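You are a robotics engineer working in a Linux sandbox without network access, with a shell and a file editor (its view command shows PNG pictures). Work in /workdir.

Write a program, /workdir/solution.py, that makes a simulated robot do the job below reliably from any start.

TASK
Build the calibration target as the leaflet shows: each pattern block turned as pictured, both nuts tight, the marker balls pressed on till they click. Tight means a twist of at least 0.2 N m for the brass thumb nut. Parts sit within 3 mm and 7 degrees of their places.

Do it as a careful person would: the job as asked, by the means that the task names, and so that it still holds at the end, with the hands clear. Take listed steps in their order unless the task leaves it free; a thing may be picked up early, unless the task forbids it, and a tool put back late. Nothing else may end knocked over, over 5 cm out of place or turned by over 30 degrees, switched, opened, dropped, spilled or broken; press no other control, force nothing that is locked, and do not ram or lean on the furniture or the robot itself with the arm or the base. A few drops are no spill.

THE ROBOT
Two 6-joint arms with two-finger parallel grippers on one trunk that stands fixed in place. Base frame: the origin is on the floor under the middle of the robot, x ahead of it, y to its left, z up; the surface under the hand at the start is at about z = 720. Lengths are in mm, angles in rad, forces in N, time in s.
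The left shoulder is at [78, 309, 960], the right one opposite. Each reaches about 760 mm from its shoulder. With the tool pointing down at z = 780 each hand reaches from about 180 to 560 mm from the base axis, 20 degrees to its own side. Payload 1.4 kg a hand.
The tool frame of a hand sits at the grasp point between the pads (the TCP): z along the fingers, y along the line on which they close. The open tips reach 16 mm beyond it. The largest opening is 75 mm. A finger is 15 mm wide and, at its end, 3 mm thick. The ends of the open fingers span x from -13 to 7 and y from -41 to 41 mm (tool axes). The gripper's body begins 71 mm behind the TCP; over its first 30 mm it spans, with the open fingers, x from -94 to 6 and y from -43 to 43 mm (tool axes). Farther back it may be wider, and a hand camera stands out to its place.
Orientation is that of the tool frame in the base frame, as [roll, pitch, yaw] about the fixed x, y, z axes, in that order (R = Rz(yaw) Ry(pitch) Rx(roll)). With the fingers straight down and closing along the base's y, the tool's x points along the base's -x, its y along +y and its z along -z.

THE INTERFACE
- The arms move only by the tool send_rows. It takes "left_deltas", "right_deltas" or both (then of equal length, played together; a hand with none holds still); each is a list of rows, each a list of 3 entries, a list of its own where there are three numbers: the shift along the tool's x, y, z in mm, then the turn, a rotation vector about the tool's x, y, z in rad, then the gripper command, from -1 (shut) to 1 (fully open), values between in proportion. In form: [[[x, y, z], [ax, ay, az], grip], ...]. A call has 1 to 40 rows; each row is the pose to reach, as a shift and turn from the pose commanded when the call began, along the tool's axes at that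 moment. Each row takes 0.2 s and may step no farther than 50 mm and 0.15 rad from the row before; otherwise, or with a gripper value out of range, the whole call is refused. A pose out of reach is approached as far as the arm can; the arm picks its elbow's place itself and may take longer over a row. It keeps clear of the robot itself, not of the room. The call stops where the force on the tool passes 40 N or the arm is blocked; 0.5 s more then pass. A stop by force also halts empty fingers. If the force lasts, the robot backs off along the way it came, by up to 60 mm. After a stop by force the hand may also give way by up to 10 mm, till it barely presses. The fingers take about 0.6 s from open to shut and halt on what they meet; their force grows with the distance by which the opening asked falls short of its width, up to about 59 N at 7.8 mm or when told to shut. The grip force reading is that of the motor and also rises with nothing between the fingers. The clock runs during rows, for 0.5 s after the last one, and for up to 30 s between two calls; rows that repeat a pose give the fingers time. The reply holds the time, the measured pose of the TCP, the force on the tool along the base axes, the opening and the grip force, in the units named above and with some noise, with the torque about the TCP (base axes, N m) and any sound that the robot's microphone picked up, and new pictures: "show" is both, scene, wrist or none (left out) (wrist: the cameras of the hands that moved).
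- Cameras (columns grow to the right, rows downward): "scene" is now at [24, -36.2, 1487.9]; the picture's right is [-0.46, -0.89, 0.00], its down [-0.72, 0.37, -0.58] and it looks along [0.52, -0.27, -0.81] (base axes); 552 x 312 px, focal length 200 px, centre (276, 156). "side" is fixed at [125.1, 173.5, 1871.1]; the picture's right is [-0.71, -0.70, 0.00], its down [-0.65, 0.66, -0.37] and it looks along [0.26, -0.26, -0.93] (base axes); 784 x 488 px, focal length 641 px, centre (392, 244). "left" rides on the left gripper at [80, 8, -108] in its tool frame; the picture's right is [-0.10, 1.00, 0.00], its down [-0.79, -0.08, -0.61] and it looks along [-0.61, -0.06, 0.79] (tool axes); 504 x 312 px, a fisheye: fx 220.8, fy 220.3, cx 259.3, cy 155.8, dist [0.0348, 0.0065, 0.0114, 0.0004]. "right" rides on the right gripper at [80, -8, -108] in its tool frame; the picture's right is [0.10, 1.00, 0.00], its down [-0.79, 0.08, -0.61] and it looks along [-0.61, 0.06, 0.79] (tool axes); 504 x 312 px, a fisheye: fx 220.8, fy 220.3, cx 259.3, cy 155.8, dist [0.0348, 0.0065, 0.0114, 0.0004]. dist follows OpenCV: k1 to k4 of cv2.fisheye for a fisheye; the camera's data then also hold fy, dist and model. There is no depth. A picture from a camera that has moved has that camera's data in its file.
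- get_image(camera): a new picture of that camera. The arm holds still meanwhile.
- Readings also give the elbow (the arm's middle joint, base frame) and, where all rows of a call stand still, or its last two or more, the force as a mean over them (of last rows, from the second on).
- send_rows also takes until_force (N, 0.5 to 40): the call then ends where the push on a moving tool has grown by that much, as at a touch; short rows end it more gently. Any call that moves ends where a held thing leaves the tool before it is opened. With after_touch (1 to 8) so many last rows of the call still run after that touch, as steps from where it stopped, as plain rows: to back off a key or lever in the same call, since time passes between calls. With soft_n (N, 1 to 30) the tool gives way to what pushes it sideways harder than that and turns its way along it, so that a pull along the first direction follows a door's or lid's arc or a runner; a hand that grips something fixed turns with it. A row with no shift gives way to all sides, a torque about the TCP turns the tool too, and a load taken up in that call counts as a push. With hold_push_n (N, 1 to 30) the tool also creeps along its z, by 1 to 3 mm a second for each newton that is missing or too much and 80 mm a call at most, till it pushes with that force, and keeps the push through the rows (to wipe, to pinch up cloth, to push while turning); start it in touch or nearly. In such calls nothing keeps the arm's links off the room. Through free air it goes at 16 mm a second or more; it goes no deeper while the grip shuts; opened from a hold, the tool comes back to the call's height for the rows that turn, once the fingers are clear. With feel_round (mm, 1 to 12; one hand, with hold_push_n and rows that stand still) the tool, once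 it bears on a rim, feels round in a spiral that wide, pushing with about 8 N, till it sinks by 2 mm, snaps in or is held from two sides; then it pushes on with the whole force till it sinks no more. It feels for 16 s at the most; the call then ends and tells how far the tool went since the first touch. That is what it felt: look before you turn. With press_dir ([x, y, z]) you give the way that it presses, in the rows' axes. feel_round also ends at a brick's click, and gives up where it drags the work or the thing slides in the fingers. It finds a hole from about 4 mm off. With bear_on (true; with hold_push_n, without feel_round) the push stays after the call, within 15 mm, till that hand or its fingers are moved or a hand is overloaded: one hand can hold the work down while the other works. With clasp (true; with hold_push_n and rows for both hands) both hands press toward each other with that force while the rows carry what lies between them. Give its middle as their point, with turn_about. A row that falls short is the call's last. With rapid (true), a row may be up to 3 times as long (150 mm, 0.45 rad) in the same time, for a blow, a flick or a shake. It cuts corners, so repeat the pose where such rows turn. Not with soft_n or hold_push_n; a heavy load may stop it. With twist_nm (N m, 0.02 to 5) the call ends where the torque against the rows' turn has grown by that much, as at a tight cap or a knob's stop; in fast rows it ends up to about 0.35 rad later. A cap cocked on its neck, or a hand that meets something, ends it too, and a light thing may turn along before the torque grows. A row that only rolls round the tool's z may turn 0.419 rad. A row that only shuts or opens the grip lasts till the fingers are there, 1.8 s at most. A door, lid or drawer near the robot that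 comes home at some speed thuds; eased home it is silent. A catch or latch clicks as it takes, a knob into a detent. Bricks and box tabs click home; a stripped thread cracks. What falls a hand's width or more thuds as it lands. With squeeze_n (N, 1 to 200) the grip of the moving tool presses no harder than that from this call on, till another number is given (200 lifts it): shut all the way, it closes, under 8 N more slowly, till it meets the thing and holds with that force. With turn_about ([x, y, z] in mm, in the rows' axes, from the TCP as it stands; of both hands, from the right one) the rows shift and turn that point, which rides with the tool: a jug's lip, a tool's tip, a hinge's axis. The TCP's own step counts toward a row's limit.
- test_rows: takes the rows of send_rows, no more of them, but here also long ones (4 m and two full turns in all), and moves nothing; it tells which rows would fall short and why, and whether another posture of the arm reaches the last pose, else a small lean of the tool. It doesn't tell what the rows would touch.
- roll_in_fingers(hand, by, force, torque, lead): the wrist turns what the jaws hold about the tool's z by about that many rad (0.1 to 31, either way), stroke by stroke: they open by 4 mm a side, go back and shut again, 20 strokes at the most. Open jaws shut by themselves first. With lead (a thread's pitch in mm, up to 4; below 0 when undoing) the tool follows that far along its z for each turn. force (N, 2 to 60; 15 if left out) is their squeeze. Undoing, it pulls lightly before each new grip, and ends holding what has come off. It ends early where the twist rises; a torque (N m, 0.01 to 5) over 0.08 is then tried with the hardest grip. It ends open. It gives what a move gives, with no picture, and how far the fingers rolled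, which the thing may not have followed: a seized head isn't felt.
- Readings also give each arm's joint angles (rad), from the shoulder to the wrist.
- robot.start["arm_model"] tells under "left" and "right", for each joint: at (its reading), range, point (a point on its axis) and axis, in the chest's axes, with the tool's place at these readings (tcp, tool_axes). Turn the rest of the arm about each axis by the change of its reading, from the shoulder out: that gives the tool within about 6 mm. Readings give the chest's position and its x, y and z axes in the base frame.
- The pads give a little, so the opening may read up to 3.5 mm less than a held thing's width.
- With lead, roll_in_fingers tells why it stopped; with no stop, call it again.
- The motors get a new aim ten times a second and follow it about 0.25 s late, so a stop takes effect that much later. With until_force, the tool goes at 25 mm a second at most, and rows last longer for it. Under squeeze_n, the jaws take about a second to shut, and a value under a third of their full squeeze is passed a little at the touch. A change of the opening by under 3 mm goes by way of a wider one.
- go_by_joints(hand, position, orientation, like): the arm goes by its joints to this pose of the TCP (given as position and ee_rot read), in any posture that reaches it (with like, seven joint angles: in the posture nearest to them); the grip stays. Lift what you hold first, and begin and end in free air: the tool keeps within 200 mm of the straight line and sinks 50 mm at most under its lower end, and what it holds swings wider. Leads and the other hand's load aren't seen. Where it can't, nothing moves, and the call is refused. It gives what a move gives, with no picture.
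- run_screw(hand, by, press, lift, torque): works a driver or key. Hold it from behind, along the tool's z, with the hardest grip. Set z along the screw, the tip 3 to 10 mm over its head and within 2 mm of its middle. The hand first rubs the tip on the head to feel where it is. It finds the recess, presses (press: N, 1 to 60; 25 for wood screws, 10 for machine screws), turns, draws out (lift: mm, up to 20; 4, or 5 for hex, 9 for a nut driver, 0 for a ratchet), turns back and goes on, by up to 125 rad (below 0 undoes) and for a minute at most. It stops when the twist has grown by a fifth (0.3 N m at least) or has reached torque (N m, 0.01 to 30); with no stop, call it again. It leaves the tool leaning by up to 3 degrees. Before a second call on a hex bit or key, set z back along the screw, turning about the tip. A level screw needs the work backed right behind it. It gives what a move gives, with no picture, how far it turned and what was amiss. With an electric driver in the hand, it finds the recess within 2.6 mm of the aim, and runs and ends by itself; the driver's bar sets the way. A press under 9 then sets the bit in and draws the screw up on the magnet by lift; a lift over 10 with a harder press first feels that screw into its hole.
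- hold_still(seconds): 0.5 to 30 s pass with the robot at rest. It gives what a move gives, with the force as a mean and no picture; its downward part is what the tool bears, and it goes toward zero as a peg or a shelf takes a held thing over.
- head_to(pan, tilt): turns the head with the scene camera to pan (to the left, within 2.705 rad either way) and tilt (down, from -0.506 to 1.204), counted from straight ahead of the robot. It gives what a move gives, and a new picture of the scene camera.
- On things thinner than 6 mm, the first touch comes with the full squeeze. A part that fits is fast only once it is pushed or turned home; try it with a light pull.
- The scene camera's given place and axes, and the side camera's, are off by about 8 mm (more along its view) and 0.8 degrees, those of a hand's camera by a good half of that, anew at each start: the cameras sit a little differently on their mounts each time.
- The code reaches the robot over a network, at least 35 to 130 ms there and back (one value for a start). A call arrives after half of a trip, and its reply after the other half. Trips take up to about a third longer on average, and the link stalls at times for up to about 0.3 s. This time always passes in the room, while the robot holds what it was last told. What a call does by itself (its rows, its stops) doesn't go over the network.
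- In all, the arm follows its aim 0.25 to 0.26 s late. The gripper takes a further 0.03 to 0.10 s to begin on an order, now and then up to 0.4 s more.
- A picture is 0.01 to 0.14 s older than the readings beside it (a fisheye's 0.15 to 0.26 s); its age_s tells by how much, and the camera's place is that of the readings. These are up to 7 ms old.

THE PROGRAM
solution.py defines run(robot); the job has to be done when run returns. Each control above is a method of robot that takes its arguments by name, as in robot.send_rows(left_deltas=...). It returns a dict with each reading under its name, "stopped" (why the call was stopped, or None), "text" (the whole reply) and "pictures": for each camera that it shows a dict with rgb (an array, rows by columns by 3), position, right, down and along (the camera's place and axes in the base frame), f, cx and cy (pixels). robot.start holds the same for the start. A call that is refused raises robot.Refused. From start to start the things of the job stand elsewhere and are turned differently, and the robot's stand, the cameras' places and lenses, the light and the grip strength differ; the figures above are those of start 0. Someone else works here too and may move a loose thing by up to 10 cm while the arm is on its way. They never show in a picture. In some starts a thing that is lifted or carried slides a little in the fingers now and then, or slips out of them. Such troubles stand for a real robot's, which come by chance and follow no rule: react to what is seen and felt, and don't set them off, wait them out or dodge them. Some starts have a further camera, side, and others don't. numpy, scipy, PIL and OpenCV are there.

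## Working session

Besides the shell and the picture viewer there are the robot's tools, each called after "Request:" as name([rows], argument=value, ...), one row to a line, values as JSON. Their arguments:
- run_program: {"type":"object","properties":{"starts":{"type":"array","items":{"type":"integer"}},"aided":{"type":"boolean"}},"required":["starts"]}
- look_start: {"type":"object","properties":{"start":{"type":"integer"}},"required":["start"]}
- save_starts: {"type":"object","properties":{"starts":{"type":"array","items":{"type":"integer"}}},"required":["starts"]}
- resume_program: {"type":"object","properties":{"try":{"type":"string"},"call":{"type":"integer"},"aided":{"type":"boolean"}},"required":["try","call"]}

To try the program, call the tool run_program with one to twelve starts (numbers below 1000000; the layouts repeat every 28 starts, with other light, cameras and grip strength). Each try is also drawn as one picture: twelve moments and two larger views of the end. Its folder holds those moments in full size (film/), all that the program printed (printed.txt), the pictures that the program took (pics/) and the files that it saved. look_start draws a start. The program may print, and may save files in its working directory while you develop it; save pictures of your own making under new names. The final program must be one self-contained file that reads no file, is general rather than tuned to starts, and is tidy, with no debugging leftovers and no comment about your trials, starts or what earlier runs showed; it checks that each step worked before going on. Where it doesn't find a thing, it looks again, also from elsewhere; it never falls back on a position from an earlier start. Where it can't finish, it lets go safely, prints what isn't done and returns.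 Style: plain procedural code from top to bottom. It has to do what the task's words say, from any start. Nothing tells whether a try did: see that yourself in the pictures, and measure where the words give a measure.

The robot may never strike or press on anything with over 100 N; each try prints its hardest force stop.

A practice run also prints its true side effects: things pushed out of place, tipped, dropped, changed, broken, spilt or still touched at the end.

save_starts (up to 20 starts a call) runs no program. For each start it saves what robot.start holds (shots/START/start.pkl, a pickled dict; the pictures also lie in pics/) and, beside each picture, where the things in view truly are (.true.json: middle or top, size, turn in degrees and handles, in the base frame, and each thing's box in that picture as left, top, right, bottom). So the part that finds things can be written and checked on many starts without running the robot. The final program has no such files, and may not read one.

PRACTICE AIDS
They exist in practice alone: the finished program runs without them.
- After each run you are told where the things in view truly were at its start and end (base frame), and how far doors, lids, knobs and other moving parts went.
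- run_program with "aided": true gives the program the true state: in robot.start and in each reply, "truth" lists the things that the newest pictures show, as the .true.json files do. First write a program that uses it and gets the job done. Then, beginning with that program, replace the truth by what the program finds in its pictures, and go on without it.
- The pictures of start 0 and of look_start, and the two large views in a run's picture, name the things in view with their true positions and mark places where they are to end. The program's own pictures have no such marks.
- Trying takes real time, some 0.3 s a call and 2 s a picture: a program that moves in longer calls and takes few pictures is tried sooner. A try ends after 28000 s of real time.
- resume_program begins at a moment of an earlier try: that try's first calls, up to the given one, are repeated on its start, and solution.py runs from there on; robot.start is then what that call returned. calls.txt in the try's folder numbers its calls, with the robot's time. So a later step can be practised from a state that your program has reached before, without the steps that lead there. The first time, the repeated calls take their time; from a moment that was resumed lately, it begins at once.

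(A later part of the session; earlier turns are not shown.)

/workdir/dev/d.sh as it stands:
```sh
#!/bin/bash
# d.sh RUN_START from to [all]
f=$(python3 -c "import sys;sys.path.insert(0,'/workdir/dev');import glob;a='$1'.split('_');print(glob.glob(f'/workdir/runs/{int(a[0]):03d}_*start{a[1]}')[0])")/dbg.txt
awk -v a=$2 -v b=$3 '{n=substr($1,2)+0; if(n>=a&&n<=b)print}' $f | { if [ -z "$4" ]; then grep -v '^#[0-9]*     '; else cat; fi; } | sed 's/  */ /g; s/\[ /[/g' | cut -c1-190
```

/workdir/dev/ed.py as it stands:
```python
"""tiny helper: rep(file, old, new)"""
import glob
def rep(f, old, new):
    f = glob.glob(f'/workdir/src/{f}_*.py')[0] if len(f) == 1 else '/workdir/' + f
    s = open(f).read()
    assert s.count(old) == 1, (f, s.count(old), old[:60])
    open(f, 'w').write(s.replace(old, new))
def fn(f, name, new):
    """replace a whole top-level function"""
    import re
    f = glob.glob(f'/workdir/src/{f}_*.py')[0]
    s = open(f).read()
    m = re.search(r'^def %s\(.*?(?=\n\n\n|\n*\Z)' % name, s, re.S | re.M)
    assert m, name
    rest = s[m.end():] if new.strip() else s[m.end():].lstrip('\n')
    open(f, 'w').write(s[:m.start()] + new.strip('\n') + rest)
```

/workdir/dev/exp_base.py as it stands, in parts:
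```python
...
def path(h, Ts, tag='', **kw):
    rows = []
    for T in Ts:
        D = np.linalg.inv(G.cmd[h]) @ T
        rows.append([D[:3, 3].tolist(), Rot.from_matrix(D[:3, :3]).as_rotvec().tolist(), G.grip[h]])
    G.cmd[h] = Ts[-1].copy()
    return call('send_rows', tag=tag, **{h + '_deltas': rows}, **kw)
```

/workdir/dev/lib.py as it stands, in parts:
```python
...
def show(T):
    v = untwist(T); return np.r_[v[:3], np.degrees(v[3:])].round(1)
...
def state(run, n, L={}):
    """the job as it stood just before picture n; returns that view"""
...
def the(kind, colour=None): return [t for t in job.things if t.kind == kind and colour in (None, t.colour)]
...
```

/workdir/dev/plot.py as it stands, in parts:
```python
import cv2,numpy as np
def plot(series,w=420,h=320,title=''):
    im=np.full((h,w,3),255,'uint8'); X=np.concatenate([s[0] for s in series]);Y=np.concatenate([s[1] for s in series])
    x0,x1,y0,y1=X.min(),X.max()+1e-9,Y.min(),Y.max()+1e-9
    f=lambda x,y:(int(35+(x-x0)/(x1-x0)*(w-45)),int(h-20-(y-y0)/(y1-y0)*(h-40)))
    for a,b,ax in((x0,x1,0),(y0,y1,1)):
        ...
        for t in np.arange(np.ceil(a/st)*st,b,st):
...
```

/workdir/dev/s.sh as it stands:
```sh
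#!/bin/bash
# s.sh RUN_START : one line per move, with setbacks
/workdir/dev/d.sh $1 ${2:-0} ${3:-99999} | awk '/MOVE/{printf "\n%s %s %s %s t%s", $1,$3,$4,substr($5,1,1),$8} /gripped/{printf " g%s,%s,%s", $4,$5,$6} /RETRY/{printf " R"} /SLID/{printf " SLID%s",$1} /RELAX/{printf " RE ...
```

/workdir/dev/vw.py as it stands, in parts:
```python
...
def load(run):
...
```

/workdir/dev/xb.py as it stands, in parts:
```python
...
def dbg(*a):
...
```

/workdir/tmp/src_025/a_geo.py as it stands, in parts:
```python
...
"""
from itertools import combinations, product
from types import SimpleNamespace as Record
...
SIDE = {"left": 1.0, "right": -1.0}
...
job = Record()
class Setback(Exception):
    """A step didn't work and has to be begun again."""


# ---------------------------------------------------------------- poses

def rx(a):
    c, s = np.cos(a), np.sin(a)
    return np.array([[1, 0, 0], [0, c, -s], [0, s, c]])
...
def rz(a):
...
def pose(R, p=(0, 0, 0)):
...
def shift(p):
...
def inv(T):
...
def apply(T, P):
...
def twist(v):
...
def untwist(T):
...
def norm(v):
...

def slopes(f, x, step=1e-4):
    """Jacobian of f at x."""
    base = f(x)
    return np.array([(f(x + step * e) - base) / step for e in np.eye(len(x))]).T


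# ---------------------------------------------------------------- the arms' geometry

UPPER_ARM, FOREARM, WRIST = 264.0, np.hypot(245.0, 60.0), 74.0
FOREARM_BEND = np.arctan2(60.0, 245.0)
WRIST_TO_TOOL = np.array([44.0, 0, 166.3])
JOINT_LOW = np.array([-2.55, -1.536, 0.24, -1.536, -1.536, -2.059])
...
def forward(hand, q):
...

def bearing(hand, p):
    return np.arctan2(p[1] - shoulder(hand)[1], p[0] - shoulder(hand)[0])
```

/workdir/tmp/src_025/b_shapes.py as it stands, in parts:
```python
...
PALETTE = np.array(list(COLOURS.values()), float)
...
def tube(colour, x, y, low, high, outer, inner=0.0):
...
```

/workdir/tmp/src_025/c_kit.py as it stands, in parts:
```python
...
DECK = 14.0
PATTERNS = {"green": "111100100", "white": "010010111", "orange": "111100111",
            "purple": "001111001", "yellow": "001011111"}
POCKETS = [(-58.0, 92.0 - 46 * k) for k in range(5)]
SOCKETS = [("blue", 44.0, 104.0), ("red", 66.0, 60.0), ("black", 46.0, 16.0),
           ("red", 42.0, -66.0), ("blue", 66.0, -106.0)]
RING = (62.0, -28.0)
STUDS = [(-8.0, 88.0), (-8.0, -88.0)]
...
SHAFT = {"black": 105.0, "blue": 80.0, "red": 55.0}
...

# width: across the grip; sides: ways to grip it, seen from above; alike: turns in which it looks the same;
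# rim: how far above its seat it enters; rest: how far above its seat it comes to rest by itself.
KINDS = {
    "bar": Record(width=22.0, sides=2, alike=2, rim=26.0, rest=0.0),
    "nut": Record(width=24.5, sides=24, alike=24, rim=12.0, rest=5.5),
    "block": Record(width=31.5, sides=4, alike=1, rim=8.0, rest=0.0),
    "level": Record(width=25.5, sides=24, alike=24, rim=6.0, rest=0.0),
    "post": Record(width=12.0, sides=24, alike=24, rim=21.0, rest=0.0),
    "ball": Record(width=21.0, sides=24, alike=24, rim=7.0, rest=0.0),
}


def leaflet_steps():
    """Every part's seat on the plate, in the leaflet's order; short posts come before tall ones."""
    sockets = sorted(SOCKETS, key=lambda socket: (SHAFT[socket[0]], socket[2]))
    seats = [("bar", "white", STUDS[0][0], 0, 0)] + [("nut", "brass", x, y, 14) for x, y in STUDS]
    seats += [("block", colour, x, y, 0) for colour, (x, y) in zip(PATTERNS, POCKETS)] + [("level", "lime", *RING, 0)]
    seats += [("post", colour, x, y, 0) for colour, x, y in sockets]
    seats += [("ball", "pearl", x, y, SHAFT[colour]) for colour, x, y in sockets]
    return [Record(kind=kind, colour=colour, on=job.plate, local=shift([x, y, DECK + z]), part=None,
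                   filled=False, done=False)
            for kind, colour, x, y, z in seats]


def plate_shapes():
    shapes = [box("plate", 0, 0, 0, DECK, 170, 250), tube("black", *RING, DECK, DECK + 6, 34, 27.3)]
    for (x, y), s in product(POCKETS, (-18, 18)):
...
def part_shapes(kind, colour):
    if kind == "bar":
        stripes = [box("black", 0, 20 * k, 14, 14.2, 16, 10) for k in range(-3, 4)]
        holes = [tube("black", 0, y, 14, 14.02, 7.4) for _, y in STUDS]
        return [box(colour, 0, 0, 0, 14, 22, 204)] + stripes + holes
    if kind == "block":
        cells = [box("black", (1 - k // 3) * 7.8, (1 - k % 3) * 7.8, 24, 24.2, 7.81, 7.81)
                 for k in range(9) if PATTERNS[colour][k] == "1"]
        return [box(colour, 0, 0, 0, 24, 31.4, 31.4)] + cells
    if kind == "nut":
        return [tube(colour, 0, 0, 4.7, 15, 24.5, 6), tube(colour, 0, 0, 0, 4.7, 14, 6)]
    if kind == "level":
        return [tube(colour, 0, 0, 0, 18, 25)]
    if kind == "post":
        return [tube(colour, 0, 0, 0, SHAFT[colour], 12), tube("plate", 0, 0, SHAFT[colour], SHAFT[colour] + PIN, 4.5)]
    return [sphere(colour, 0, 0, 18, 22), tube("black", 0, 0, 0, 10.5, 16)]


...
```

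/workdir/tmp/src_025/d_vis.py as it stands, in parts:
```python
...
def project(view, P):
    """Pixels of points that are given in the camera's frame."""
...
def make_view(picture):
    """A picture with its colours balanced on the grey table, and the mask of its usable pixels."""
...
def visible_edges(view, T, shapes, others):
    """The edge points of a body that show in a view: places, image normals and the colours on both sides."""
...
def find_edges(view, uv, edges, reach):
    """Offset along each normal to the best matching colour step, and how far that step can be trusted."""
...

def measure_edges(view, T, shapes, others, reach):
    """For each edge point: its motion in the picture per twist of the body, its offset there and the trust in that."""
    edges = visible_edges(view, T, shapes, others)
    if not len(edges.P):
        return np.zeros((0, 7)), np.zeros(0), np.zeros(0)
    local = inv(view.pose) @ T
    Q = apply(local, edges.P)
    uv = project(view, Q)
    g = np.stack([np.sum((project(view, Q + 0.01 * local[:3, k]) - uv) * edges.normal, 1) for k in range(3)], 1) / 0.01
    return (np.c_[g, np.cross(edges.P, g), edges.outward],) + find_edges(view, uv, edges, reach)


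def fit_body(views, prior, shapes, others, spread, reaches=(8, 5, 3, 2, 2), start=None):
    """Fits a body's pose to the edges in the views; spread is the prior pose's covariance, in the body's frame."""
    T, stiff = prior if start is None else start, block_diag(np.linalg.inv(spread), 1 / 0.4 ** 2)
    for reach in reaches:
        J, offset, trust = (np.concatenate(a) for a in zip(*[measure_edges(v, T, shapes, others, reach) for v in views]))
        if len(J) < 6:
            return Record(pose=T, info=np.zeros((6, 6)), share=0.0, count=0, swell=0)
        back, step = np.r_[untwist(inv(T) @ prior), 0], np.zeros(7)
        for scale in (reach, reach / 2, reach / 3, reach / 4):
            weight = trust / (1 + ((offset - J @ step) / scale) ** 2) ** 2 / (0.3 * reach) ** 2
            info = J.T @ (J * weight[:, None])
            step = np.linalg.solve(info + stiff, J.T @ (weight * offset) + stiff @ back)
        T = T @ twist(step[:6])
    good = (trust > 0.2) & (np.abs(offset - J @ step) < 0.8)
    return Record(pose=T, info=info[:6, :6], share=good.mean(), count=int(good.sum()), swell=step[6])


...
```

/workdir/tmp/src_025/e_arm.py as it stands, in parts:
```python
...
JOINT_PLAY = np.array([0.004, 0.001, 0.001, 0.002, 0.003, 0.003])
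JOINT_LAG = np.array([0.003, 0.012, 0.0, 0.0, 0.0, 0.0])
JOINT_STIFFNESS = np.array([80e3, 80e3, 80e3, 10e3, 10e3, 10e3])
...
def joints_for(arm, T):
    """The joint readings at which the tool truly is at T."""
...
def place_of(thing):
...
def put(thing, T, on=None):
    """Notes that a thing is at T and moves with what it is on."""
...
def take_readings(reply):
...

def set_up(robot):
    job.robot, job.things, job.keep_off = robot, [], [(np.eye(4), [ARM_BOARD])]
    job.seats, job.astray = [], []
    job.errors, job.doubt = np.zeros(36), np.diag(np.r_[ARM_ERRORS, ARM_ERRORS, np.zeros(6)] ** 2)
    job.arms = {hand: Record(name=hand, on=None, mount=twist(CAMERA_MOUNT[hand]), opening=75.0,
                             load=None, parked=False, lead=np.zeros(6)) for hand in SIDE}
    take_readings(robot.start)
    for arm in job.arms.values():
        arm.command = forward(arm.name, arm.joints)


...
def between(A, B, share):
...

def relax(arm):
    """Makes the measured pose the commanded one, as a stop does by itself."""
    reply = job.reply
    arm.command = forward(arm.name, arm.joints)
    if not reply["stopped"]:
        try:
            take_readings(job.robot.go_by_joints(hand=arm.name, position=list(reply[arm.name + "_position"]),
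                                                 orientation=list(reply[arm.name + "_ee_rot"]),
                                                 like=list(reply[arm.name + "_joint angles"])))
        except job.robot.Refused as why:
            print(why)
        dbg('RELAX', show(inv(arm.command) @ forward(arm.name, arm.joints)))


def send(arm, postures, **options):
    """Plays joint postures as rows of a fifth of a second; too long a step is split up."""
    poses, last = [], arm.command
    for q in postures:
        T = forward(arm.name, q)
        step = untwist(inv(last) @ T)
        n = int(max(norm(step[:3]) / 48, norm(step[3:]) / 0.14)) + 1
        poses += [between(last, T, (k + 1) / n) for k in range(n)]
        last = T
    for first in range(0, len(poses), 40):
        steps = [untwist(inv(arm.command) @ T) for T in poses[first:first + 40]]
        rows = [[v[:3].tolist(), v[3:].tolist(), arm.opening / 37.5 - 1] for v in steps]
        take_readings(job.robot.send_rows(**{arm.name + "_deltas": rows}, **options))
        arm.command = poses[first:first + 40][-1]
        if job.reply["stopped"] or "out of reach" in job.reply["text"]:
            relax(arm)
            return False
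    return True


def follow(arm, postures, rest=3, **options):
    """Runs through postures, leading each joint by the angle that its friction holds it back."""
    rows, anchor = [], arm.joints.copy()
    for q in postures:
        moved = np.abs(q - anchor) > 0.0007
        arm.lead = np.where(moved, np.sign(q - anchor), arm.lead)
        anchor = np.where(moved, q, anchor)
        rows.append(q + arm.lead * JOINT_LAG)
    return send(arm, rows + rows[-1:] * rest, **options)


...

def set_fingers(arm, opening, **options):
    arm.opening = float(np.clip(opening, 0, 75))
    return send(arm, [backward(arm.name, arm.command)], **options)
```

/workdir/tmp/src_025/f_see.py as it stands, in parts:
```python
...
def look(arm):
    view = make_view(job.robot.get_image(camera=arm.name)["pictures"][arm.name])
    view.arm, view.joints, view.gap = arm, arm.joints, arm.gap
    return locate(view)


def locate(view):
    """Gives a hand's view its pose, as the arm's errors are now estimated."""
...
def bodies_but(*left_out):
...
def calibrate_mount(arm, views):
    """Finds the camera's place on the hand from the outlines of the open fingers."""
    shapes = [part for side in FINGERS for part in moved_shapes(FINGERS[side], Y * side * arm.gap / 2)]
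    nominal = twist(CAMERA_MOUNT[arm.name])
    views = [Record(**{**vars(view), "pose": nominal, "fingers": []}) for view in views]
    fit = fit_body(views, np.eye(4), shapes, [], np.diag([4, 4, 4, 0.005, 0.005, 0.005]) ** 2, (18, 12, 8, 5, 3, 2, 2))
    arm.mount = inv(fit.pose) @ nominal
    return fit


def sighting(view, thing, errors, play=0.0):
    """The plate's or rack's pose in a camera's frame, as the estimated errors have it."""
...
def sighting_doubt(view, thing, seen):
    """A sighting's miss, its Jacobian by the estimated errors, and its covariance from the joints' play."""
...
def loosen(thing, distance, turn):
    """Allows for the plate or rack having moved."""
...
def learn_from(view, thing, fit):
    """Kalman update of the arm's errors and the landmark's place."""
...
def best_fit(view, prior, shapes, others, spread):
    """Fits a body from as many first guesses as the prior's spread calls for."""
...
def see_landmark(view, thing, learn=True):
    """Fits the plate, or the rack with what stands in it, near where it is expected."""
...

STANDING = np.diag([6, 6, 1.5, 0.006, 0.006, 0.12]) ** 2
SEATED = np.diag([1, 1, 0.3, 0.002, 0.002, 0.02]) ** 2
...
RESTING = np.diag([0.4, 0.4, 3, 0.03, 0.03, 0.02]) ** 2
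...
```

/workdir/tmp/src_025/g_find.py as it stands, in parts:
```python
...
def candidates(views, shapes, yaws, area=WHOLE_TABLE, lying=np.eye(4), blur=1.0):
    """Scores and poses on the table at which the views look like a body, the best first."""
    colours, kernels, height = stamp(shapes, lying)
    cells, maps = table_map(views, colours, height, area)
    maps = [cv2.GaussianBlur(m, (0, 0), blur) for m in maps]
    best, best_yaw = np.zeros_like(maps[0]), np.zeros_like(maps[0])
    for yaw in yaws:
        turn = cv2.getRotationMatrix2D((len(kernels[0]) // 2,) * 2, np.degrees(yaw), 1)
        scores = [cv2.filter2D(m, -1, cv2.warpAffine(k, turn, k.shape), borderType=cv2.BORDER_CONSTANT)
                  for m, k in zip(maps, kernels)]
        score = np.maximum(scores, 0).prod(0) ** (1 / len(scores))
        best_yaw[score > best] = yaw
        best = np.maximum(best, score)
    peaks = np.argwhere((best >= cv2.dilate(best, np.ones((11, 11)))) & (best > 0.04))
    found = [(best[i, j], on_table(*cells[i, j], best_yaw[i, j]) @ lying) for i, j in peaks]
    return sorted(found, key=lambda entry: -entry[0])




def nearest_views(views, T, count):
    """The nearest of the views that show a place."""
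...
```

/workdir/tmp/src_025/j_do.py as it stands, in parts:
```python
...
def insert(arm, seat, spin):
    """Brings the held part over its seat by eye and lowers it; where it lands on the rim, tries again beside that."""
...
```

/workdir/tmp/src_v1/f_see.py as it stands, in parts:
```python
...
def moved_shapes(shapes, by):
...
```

View /workdir/tmp/v.png

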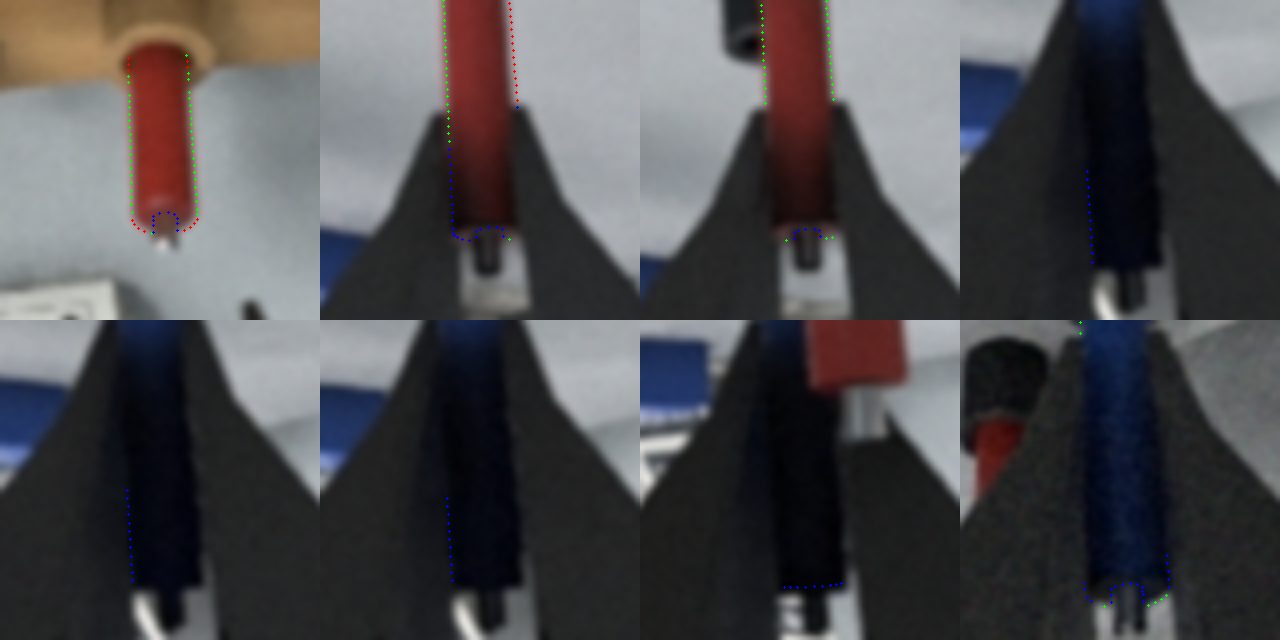

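```bash
cd /workdir; export OMP_NUM_THREADS=1 OPENBLAS_NUM_THREADS=1; cat > tmp/a.py <<'E'
exec(open('dev/lib.py').read())
from collections import defaultdict
for run,a,b in [('25_26',500,750),('25_1',500,900)]:
    L=load(run); S=defaultdict(list)
    for n in range(a,b):
        if L[n]['name']!='get_image' or n%3: continue
        v=state(run,n)
        for lm in (job.plate,job.rack):
            if norm((place_of(lm)-v.arm.local)[:3,3])<200 and see_landmark(v,lm,False):
                f=fit_body([v],place_of(lm),lm.shapes,bodies_but(lm),np.diag([3,3,3,.02,.02,.02])**2,(2,2)); S[lm.kind].append(f.swell)
                for t in job.things:
                    if t.on is lm and norm((place_of(t)-v.pose)[:3,3])<260:
                        f=fit_body([v],place_of(t),t.shapes,bodies_but(t),SEATED,(3,2,2))
                        if f.count>20: S[t.kind+(t.colour if t.kind=='post' else '')].append(f.swell)
    print(run,{k:(round(float(np.median(x)),2),round(float(np.std(x)),2),len(x)) for k,x in S.items()})
E
python3 tmp/a.py
```

```text
25_26 {'plate': (-0.39, 0.06, 20), 'bar': (-0.28, 0.3, 20), 'block': (0.08, 0.22, 35), 'nut': (-0.02, 0.15, 23), 'rack': (-0.23, 0.13, 6), 'postblue': (-0.5, 0.04, 11), 'postred': (-0.47, 0.08, 8), 'ball': (-0.21, 0.07, 24), 'postblack': (-0.52, 0.03, 3), 'level': (-0.44, 0.11, 7)}
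25_1 {'plate': (-0.23, 0.09, 34), 'bar': (-0.28, 0.4, 30), 'nut': (0.03, 0.12, 37), 'rack': (-0.03, 0.16, 16), 'ball': (-0.18, 0.07, 45), 'block': (0.03, 0.14, 73), 'postred': (-0.31, 0.14, 21), 'postblue': (-0.36, 0.07, 18), 'level': (-0.19, 0.15, 12), 'postblack': (-0.39, 0.06, 10)}
```

```bash
cd /workdir; export OMP_NUM_THREADS=1 OPENBLAS_NUM_THREADS=1; cat > tmp/a.py <<'E'
exec(open('dev/lib.py').read())
from collections import defaultdict
S=defaultdict(list)
for run,a,b in [('25_26',640,760),('25_1',680,900)]:
    L=load(run)
    for n in range(a,b):
        if L[n]['name']!='get_image': continue
        v=state(run,n); t=the('level')[0]
        if t.on is job.plate and norm((place_of(t)-v.pose)[:3,3])<230 and see_landmark(v,job.plate,False):
            for h,d in product((14,15,16,17,18),(24.5,25.3,26)):
                f=fit_body([v],place_of(t),[tube('lime',0,0,0,h,d)],bodies_but(t),RESTING,(3,2,2))
                if f.count>20: S[h,d].append((f.share,(inv(place_of(t))@f.pose)[2,3],f.swell))
for k,x in S.items(): print(k,np.mean(x,0).round(2),np.std(x,0).round(2),len(x))
E
python3 tmp/a.py
```

```text
(15, 24.5) [0.88 1.38 0.3 ] [0.07 0.6  0.21] 47
(15, 25.3) [ 0.93  1.25 -0.03] [0.06 0.58 0.18] 48
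(15, 26) [ 0.96  1.14 -0.33] [0.04 0.58 0.17] 49
(16, 24.5) [0.88 0.41 0.3 ] [0.07 0.6  0.2 ] 47
(16, 25.3) [ 0.93  0.28 -0.04] [0.07 0.58 0.18] 48
(16, 26) [ 0.95  0.17 -0.34] [0.05 0.58 0.17] 49
(17, 24.5) [ 0.88 -0.56  0.29] [0.07 0.6  0.21] 47
(17, 25.3) [ 0.92 -0.68 -0.05] [0.07 0.59 0.18] 48
(17, 26) [ 0.96 -0.78 -0.36] [0.05 0.58 0.17] 49
(18, 24.5) [ 0.88 -1.52  0.28] [0.07 0.61 0.21] 47
(18, 25.3) [ 0.92 -1.59 -0.07] [0.06 0.38 0.17] 47
(18, 26) [ 0.95 -1.69 -0.37] [0.05 0.37 0.15] 47
(14, 24.5) [0.88 2.29 0.31] [0.07 0.51 0.19] 46
(14, 25.3) [ 0.93  2.16 -0.02] [0.07 0.48 0.19] 47
(14, 26) [ 0.95  2.06 -0.32] [0.05 0.47 0.17] 48
```

```bash
cd /workdir; dev/s.sh 25_24 | grep level | cut -c1-150; n=$(dev/s.sh 25_24 | grep level | tail -1 | cut -d' ' -f1 | tr -d '#'); dev/d.sh 25_24 $n $((n+26)) a | grep -v 'rack\|plate' | cut -c1-100; cat > tmp/a.py <<E
exec(open('dev/lib.py').read())
L=load('25_24')
for n in range($n+6,$n+26):
    r=L[n]['r']
    if 'clock' in r and 'right_finger_gap' in r: print(n,r['clock'],[(r[h+'_finger_gap'],r[h+'_grasp_force'],r[h+'_position'][2]) for h in SIDE if h+'_deltas' in L[n]['kw']])
E
python3 tmp/a.py
```

```text
#74 level lime r t17 g[1.1,1.,1.1 PULL #99 !! left hand out of reach, approached as far as the arm can: row 38 (row 38: the arm would meet the robot' 
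#724 level lime r t17 g[0.8,0.5,0.2 <#738  the level has slipped out> <#796  the lime level isn't to be f> <#853  the lime level isn't to be f> <#910 
#724 block 0.91/98 [-0.2 0.2 -1.5 -0.2 0.9 0.4]
#724 sits [-0.2 0.2 -1.5 -0.2 0.9 0.4]
#724 MOVE level lime right 0.35 tilt 17 [469.9 -160.6 -15. ] -> [504. -3.2 735.4] clock 1392.5 cpu 9
#726 level 1.00/48 [-2.3 -3.3 -0.9 0. -0. -0. ]
#728 level 0.99/79 [-0.6 0.1 -1.3 -0. -0. -0. ]
#730 level 0.90/81 [0.5 0.5 -2.1 -0. 0. -0. ]
#730 grip miss [-0.7 -0.1 -2.1 0.1 -0.1 0.1]
#732 level 0.94/85 [-0.1 -0. -2. -0. 0. -0. ]
#732 grip miss [-0.7 -0.1 -1.1 0.1 -0.2 0.1]
#734 level 0.82/58 [0.7 0.3 -0.1 -0.1 0.1 -0. ]
#734 gripped 24.4 [0.8 0.5 0.2 -0.1 0.1 -0.2]
#737 level 0.94/66 [-0. 0.1 -0.4 -0.5 -0.3 0. ]
#738 SETBACK the level has slipped out
731 1404.8 [(42.0, 0.0, 748.1)]
733 1406.1 [(24.4, 49.9, 746.5)]
735 1408.4 [(24.4, 49.9, 762.3)]
736 1413.8 [(24.4, 50.4, 799.4)]
738 1416.1 [(0.0, 36.3, 785.6)]
739 1417.4 [(10.1, 0.1, 783.5)]
740 1420.2 [(10.1, 0.0, 841.2)]
741 1425.2 [(10.1, 0.0, 949.9)]
742 1429.2 [(42.3, 0.0, 916.1)]
744 1432.8 [(42.3, 0.1, 917.3)]
746 1436.9 [(42.3, 0.0, 917.1)]
748 1440.4 [(42.3, 0.0, 918.8)]
```

```bash
cd /workdir; cat > tmp/e.py <<'E'
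import sys; sys.path.insert(0,'dev')
from ed import *
# ---- kit
rep('c','''# width: across the grip; sides: ways to grip it, seen from above; alike: turns in which it looks the same;
# rim: how far above its seat it enters; rest: how far above its seat it comes to rest by itself.
KINDS = {
    "bar": Record(width=22.0, sides=2, alike=2, rim=26.0, rest=0.0),
    "nut": Record(width=24.5, sides=24, alike=24, rim=12.0, rest=5.5),
    "block": Record(width=31.5, sides=4, alike=1, rim=8.0, rest=0.0),
    "level": Record(width=25.5, sides=24, alike=24, rim=6.0, rest=0.0),
    "post": Record(width=12.0, sides=24, alike=24, rim=21.0, rest=0.0),
    "ball": Record(width=21.0, sides=24, alike=24, rim=7.0, rest=0.0),
}''','''# width: across the grip; grip: the height at which it is held; sides: ways to grip it, seen from above;
# alike: turns in which it looks the same; lever: how far out a wrong turn tells;
# rim: how far above its seat it enters; rest: how far above its seat it comes to rest by itself.
KINDS = {
    "bar": Record(width=22.0, grip=11.5, sides=2, alike=2, lever=88.0, rim=26.0, rest=0.0),
    "nut": Record(width=24.5, grip=13.0, sides=24, alike=24, lever=0.0, rim=12.0, rest=5.0),
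    "block": Record(width=31.5, grip=21.0, sides=4, alike=1, lever=16.0, rim=8.0, rest=0.0),
    "level": Record(width=25.5, grip=16.5, sides=24, alike=24, lever=0.0, rim=6.0, rest=0.0),
    "post": Record(width=12.0, grip=43.0, sides=24, alike=24, lever=0.0, rim=21.0, rest=0.0),
    "ball": Record(width=21.0, grip=18.0, sides=24, alike=24, lever=0.0, rim=7.0, rest=0.0),
}''')
rep('c','tube(colour, 0, 0, 0, 18, 25)]','tube(colour, 0, 0, 0, 16, 25.5)]')
rep('c','SHAFT[colour], 12), tube','SHAFT[colour], 11.4), tube')
rep('c','tube("black", 0, 0, 0, 10.5, 16)','tube("black", 0, 0, 0, 10.5, 15.5)')
fn('c','leaflet_steps','''
def leaflet_steps():
    """Every part's seat on the plate, in the leaflet's order. Posts go in toward the rack, balls from low to high."""
    rack = apply(inv(place_of(job.plate)), place_of(job.rack)[:3, 3])
    far_first = sorted(SOCKETS, key=lambda socket: -norm(rack[:2] - socket[1:]))
    low_first = sorted(far_first, key=lambda socket: SHAFT[socket[0]])
    seats = [("bar", "white", STUDS[0][0], 0, 0)] + [("nut", "brass", x, y, 14) for x, y in STUDS]
    seats += [("block", colour, x, y, 0) for colour, (x, y) in zip(PATTERNS, POCKETS)] + [("level", "lime", *RING, 0)]
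    seats += [("post", colour, x, y, 0) for colour, x, y in far_first]
    seats += [("ball", "pearl", x, y, SHAFT[colour]) for colour, x, y in low_first]
    return [Record(kind=kind, colour=colour, on=job.plate, local=shift([x, y, DECK + z]), part=None,
                   filled=False, done=False)
            for kind, colour, x, y, z in seats]
''')
rep('a','from itertools import combinations, product','from itertools import combinations, islice, product')
rep('a','''def slopes(f''','''def turned_about(p, a):
    return shift(p) @ pose(rz(a)) @ shift(-p)


def slopes(f''')
rep('a','''for e in np.eye(len(x))]).T
''','''for e in np.eye(len(x))]).T


def spread_about(F, T, sizes):
    """The covariance, in the frame T, of independent shifts and turns along the axes of the frame F."""
    G = slopes(lambda v: untwist(inv(T) @ F @ twist(v) @ inv(F) @ T), np.zeros(6)) * sizes
    return G @ G.T
''')
rep('a','''def bearing(hand''','''def heading_of(tool):
    return np.arctan2(-tool[0, 1], tool[1, 1])


def bearing(hand''')
rep('a','''    """A step didn't work and has to be begun again."""
''','''    """A step didn't work and has to be begun again."""


def must(worked, what):
    if not worked:
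        raise Setback(what)
''')
# ---- vision
fn('d','measure_edges','''
def measure_edges(view, T, shapes, others, reach):
    """For each edge point: its motion in the picture per twist of the body, its offset there, the trust in that,
    and how much it tells; pale things hardly stand out from the grey table."""
    edges = visible_edges(view, T, shapes, others)
    if not len(edges.P):
        return np.zeros((0, 7)), np.zeros(0), np.zeros(0), np.zeros(0)
    local = inv(view.pose) @ T
    Q = apply(local, edges.P)
    uv = project(view, Q)
    g = np.stack([np.sum((project(view, Q + 0.01 * local[:3, k]) - uv) * edges.normal, 1) for k in range(3)], 1) / 0.01
    telling = np.where((PALETTE[edges.ahead].min(1) > 100) & (PALETTE[edges.behind].min(1) > 100), 0.4, 1.0)
    return (np.c_[g, np.cross(edges.P, g), edges.outward], *find_edges(view, uv, edges, reach), telling)
''')
rep('d','''        J, offset, trust = (np.concatenate(a) for a in zip(*[measure_edges(v, T, shapes, others, reach) for v in views]))
        if len(J) < 6:
            return Record(pose=T, info=np.zeros((6, 6)), share=0.0, count=0, swell=0)''','''        measures = [measure_edges(view, T, shapes, others, reach) for view in views]
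        J, offset, trust, telling = (np.concatenate(a) for a in zip(*measures))
        if len(J) < 6:
            return Record(pose=T, info=np.zeros((6, 6)), share=0.0, count=0, sought=0)''')
rep('d','share=good.mean(), count=int(good.sum()), swell=step[6])','share=np.average(good, weights=telling), count=good.sum(), sought=len(J))')
# ---- arms
rep('e','np.array([0.003, 0.012, 0.0, 0.0, 0.0, 0.0])','np.array([0.004, 0.011, 0.006, 0.005, 0.0055, 0.005])')
rep('e','job.seats, job.astray = [], []','job.seats, job.astray, job.sounds = [], [], ""')
rep('e','''def set_up(robot):''','''def listen(reply):
    job.sounds += str(reply.get("heard") or "")
    return reply


def set_up(robot):''')
fn('e','relax','''
def relax(arm):
    """After a call that ended early, makes sure that the commanded pose is the measured one."""
    reply = job.reply
    arm.command = forward(arm.name, arm.joints)
    if "measured one" not in reply["text"]:
        try:
            take_readings(job.robot.go_by_joints(hand=arm.name, position=list(reply[arm.name + "_position"]),
                                                 orientation=list(reply[arm.name + "_ee_rot"]),
                                                 like=list(reply[arm.name + "_joint angles"])))
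        except job.robot.Refused as why:
            print(why)
        dbg('RELAX', show(inv(arm.command) @ forward(arm.name, arm.joints)))
''')
rep('e','''def send(arm, postures, **options):
    """Plays joint postures as rows of a fifth of a second; too long a step is split up."""
    poses, last = [], arm.command
    for q in postures:
        T = forward(arm.name, q)
''','''def send(arm, commands, **options):
    """Plays commanded poses as rows of a fifth of a second; too long a step is split up."""
    poses, last = [], arm.command
    for T in commands:
''')
rep('e','take_readings(job.robot.send_rows(**{arm.name + "_deltas": rows}, **options))','take_readings(listen(job.robot.send_rows(**{arm.name + "_deltas": rows}, **options)))')
rep('e','rows.append(q + arm.lead * JOINT_LAG)','rows.append(forward(arm.name, q + arm.lead * JOINT_LAG))')
rep('e','def follow(arm, postures, rest=3, **options):','def follow(arm, postures, rest=3):')
rep('e','rows[-1:] * rest, **options)','rows[-1:] * rest)')
fn('e','line','')
fn('e','glide','''
def glide(arm, T, step=10.0, rest=3):
    """A straight move, about a step in each row."""
    way = untwist(inv(arm.local) @ T)
    n = int(max(norm(way[:3]), 300 * norm(way[3:])) / step) + 1
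    postures = [joints_for(arm, between(arm.local, T, (k + 1) / n)) for k in range(n)]
    must(follow(arm, postures, rest), f"the {arm.name} hand was stopped")
''')
fn('e','nudge','''
def nudge(arm, by, turn=0.0, stir=0.0):
    """A small shift and turn that keep the command's lead over the joints; with stir it circles on the way."""
    n = 16 if stir else int(norm(by) / 2) + 1
    commands = [shift(by * s + stir * np.sin(np.pi * s) * rz(4 * np.pi * s) @ X)
                @ turned_about(arm.command[:3, 3], turn * s) @ arm.command for s in np.arange(1, n + 1) / n]
    must(send(arm, commands + commands[-1:] * 3), f"the {arm.name} hand was stopped")


def ease(arm):
    """Stops pressing."""
    send(arm, [forward(arm.name, arm.joints)])
''')
fn('e','set_fingers','''
def set_fingers(arm, opening, **options):
    arm.opening = float(np.clip(opening, 0, 75))
    send(arm, [arm.command], **options)
''')
# ---- looking
rep('f','make_view(job.robot.get_image(camera=arm.name)["pictures"][arm.name])','make_view(listen(job.robot.get_image(camera=arm.name))["pictures"][arm.name])')
rep('f','''    arm.mount = inv(fit.pose) @ nominal
    return fit''','''    arm.mount = inv(fit.pose) @ nominal''')
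fn('f','see_landmark','''
def see_landmark(view, thing, learn=True, slack=0.0):
    """Fits the plate, or the rack with what stands in it, near where it is expected, give or take the slack.
    Tells whether it is there, or None if too little of it would show."""
    seen = sighting(view, thing, job.errors)
    _, H, noise = sighting_doubt(view, thing, seen)
    spread = 4 * (H @ job.doubt @ H.T + noise) + np.diag(slack * np.array([1, 1, 0.3, 0.001, 0.001, 0.005])) ** 2
    riders = [t for t in job.things if t.on is thing and thing.kind == "rack"]
    shapes = thing.shapes + [part for t in riders for part in moved_shapes(t.shapes, t.local[:3, 3])]
    fit = best_fit(view, locate(view).pose @ seen, shapes, bodies_but(thing, *riders), spread)
    dbg('   ', thing.kind, '%.2f/%d' % (fit.share, fit.count), show(fit.pose), slack or '')
    if fit.share < 0.7 or fit.count < 60:
        return False if fit.sought > 100 else None
    if learn:
        loosen(thing, slack, slack / 200)
        learn_from(view, thing, fit)
    put(thing, fit.pose)
    return True
''')
s=open('src/f_see.py').read()
s=s[:s.index('STANDING =')]+'''# How far a part may be from where it is expected: shifts along, then turns about two level axes and the vertical.
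STANDING = np.array([6, 6, 1.5, 0.006, 0.006, 0.12])
SEATED = np.array([1, 1, 0.3, 0.002, 0.002, 0.02])
GRIPPED = np.array([2, 2, 0.3, 0.01, 0.01, 0.05])
RESTING = np.array([0.4, 0.4, 3, 0.03, 0.03, 0.02])
HELD = np.array([0.6, 1, 0.6, 0.02, 0.012, 0.02])
SLID = np.array([3, 1, 8, 0.02, 0.15, 0.03])


def see_part(view, thing, prior, sizes, about=None):
    about = shift(prior[:3, 3]) if about is None else about
    fit = best_fit(view, prior, thing.shapes, bodies_but(thing), spread_about(about, prior, sizes))
    dbg('   ', thing.kind, '%.2f/%d' % (fit.share, fit.count), show(inv(about) @ fit.pose @ inv(prior) @ about))
    fit.good = fit.share > 0.5 and fit.count > 12
    return fit


'''
open('src/f_see.py','w').write(s)
rep('g','''key=lambda entry: -entry[0])




''','''key=lambda entry: -entry[0])


''')
E
python3 tmp/e.py; grep -o "measured one[^|]*" -h runs/*/calls.txt runs/*/dbg.txt runs/*/printed.txt | sort | uniq -c | head -3; python3 - <<'E'
import sys; sys.path.insert(0,'/workdir/dev')
from vw import load
import glob,pickle
seen=set()
for d in sorted(glob.glob('/workdir/runs/01[0-9]_start0'))+sorted(glob.glob('/workdir/runs/00*_start0')):
    try: L=load(str(int(d.split('/')[-1][:3]))+'_0')
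    except Exception as e: continue
    for e in L:
        r=e['r']
        if r.get('stopped') and r['stopped'][:20] not in seen:
            seen.add(r['stopped'][:20]); print(r['stopped'][:100],'||',[l[:220] for l in r['text'].split('\n') if 'measured' in l])
E
```

```text
     10 measured one
stopped in row 24 (right hand): the held thing left the tool; the commanded pose is now the measured || ['stopped in row 24 (right hand): the held thing left the tool; the commanded pose is now the measured one']
stopped in row 4 (left hand): the force on the tool passed its limit at 40 N (the readings are from  || ['stopped in row 4 (left hand): the force on the tool passed its limit at 40 N (the readings are from after the stop); the commanded pose is now the measured one']
stopped in row 6 (left hand): the arm was blocked; the commanded pose is now the measured one || ['stopped in row 6 (left hand): the arm was blocked; the commanded pose is now the measured one']
stopped in row 2 (right hand): the force on the tool changed by as much as was asked; the commanded  || []
```

```bash
cd /workdir; grep -l "left the tool" runs/*/*.txt; grep -h -B4 "left the tool" runs/*/printed.txt | cut -c1-160 | head -12
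```

```text
runs/014_start0/printed.txt
   pulled [ 441.1 -100.1  721.2    0.8   -1.8   -1.8] [12.13  0.09  0.27] [ 31.  11.  49. 235. 101.  20.] [2415. 2515. 4823. 2777. 1116.  320.]
 dragged #26 plate 0.96/757 [ 444.7 -100.5  720.3    0.1    0.1   -2.4] F [ 4.4  0.5 -0.8] 12.5
   pulled [421.5 -95.7 718.2   3.2   2.6  13.5] [6.41 4.28 2.44] [  9.  23.  48. 178.  63. 124.] [ 972. 2481. 3922. 2032.  463. 1204.]
 dragged #29 plate 0.95/708 [ 434.  -106.7  720.2   -0.1   -0.1    4.9] F [-0.9  4.2  1.3] 14.8
  #30 stopped in row 24 (right hand): the held thing left the tool; the commanded pose is now the measured one
STOP stopped in row 24 (right hand): the held thing left the tool; the commanded pose is now the measured one
```

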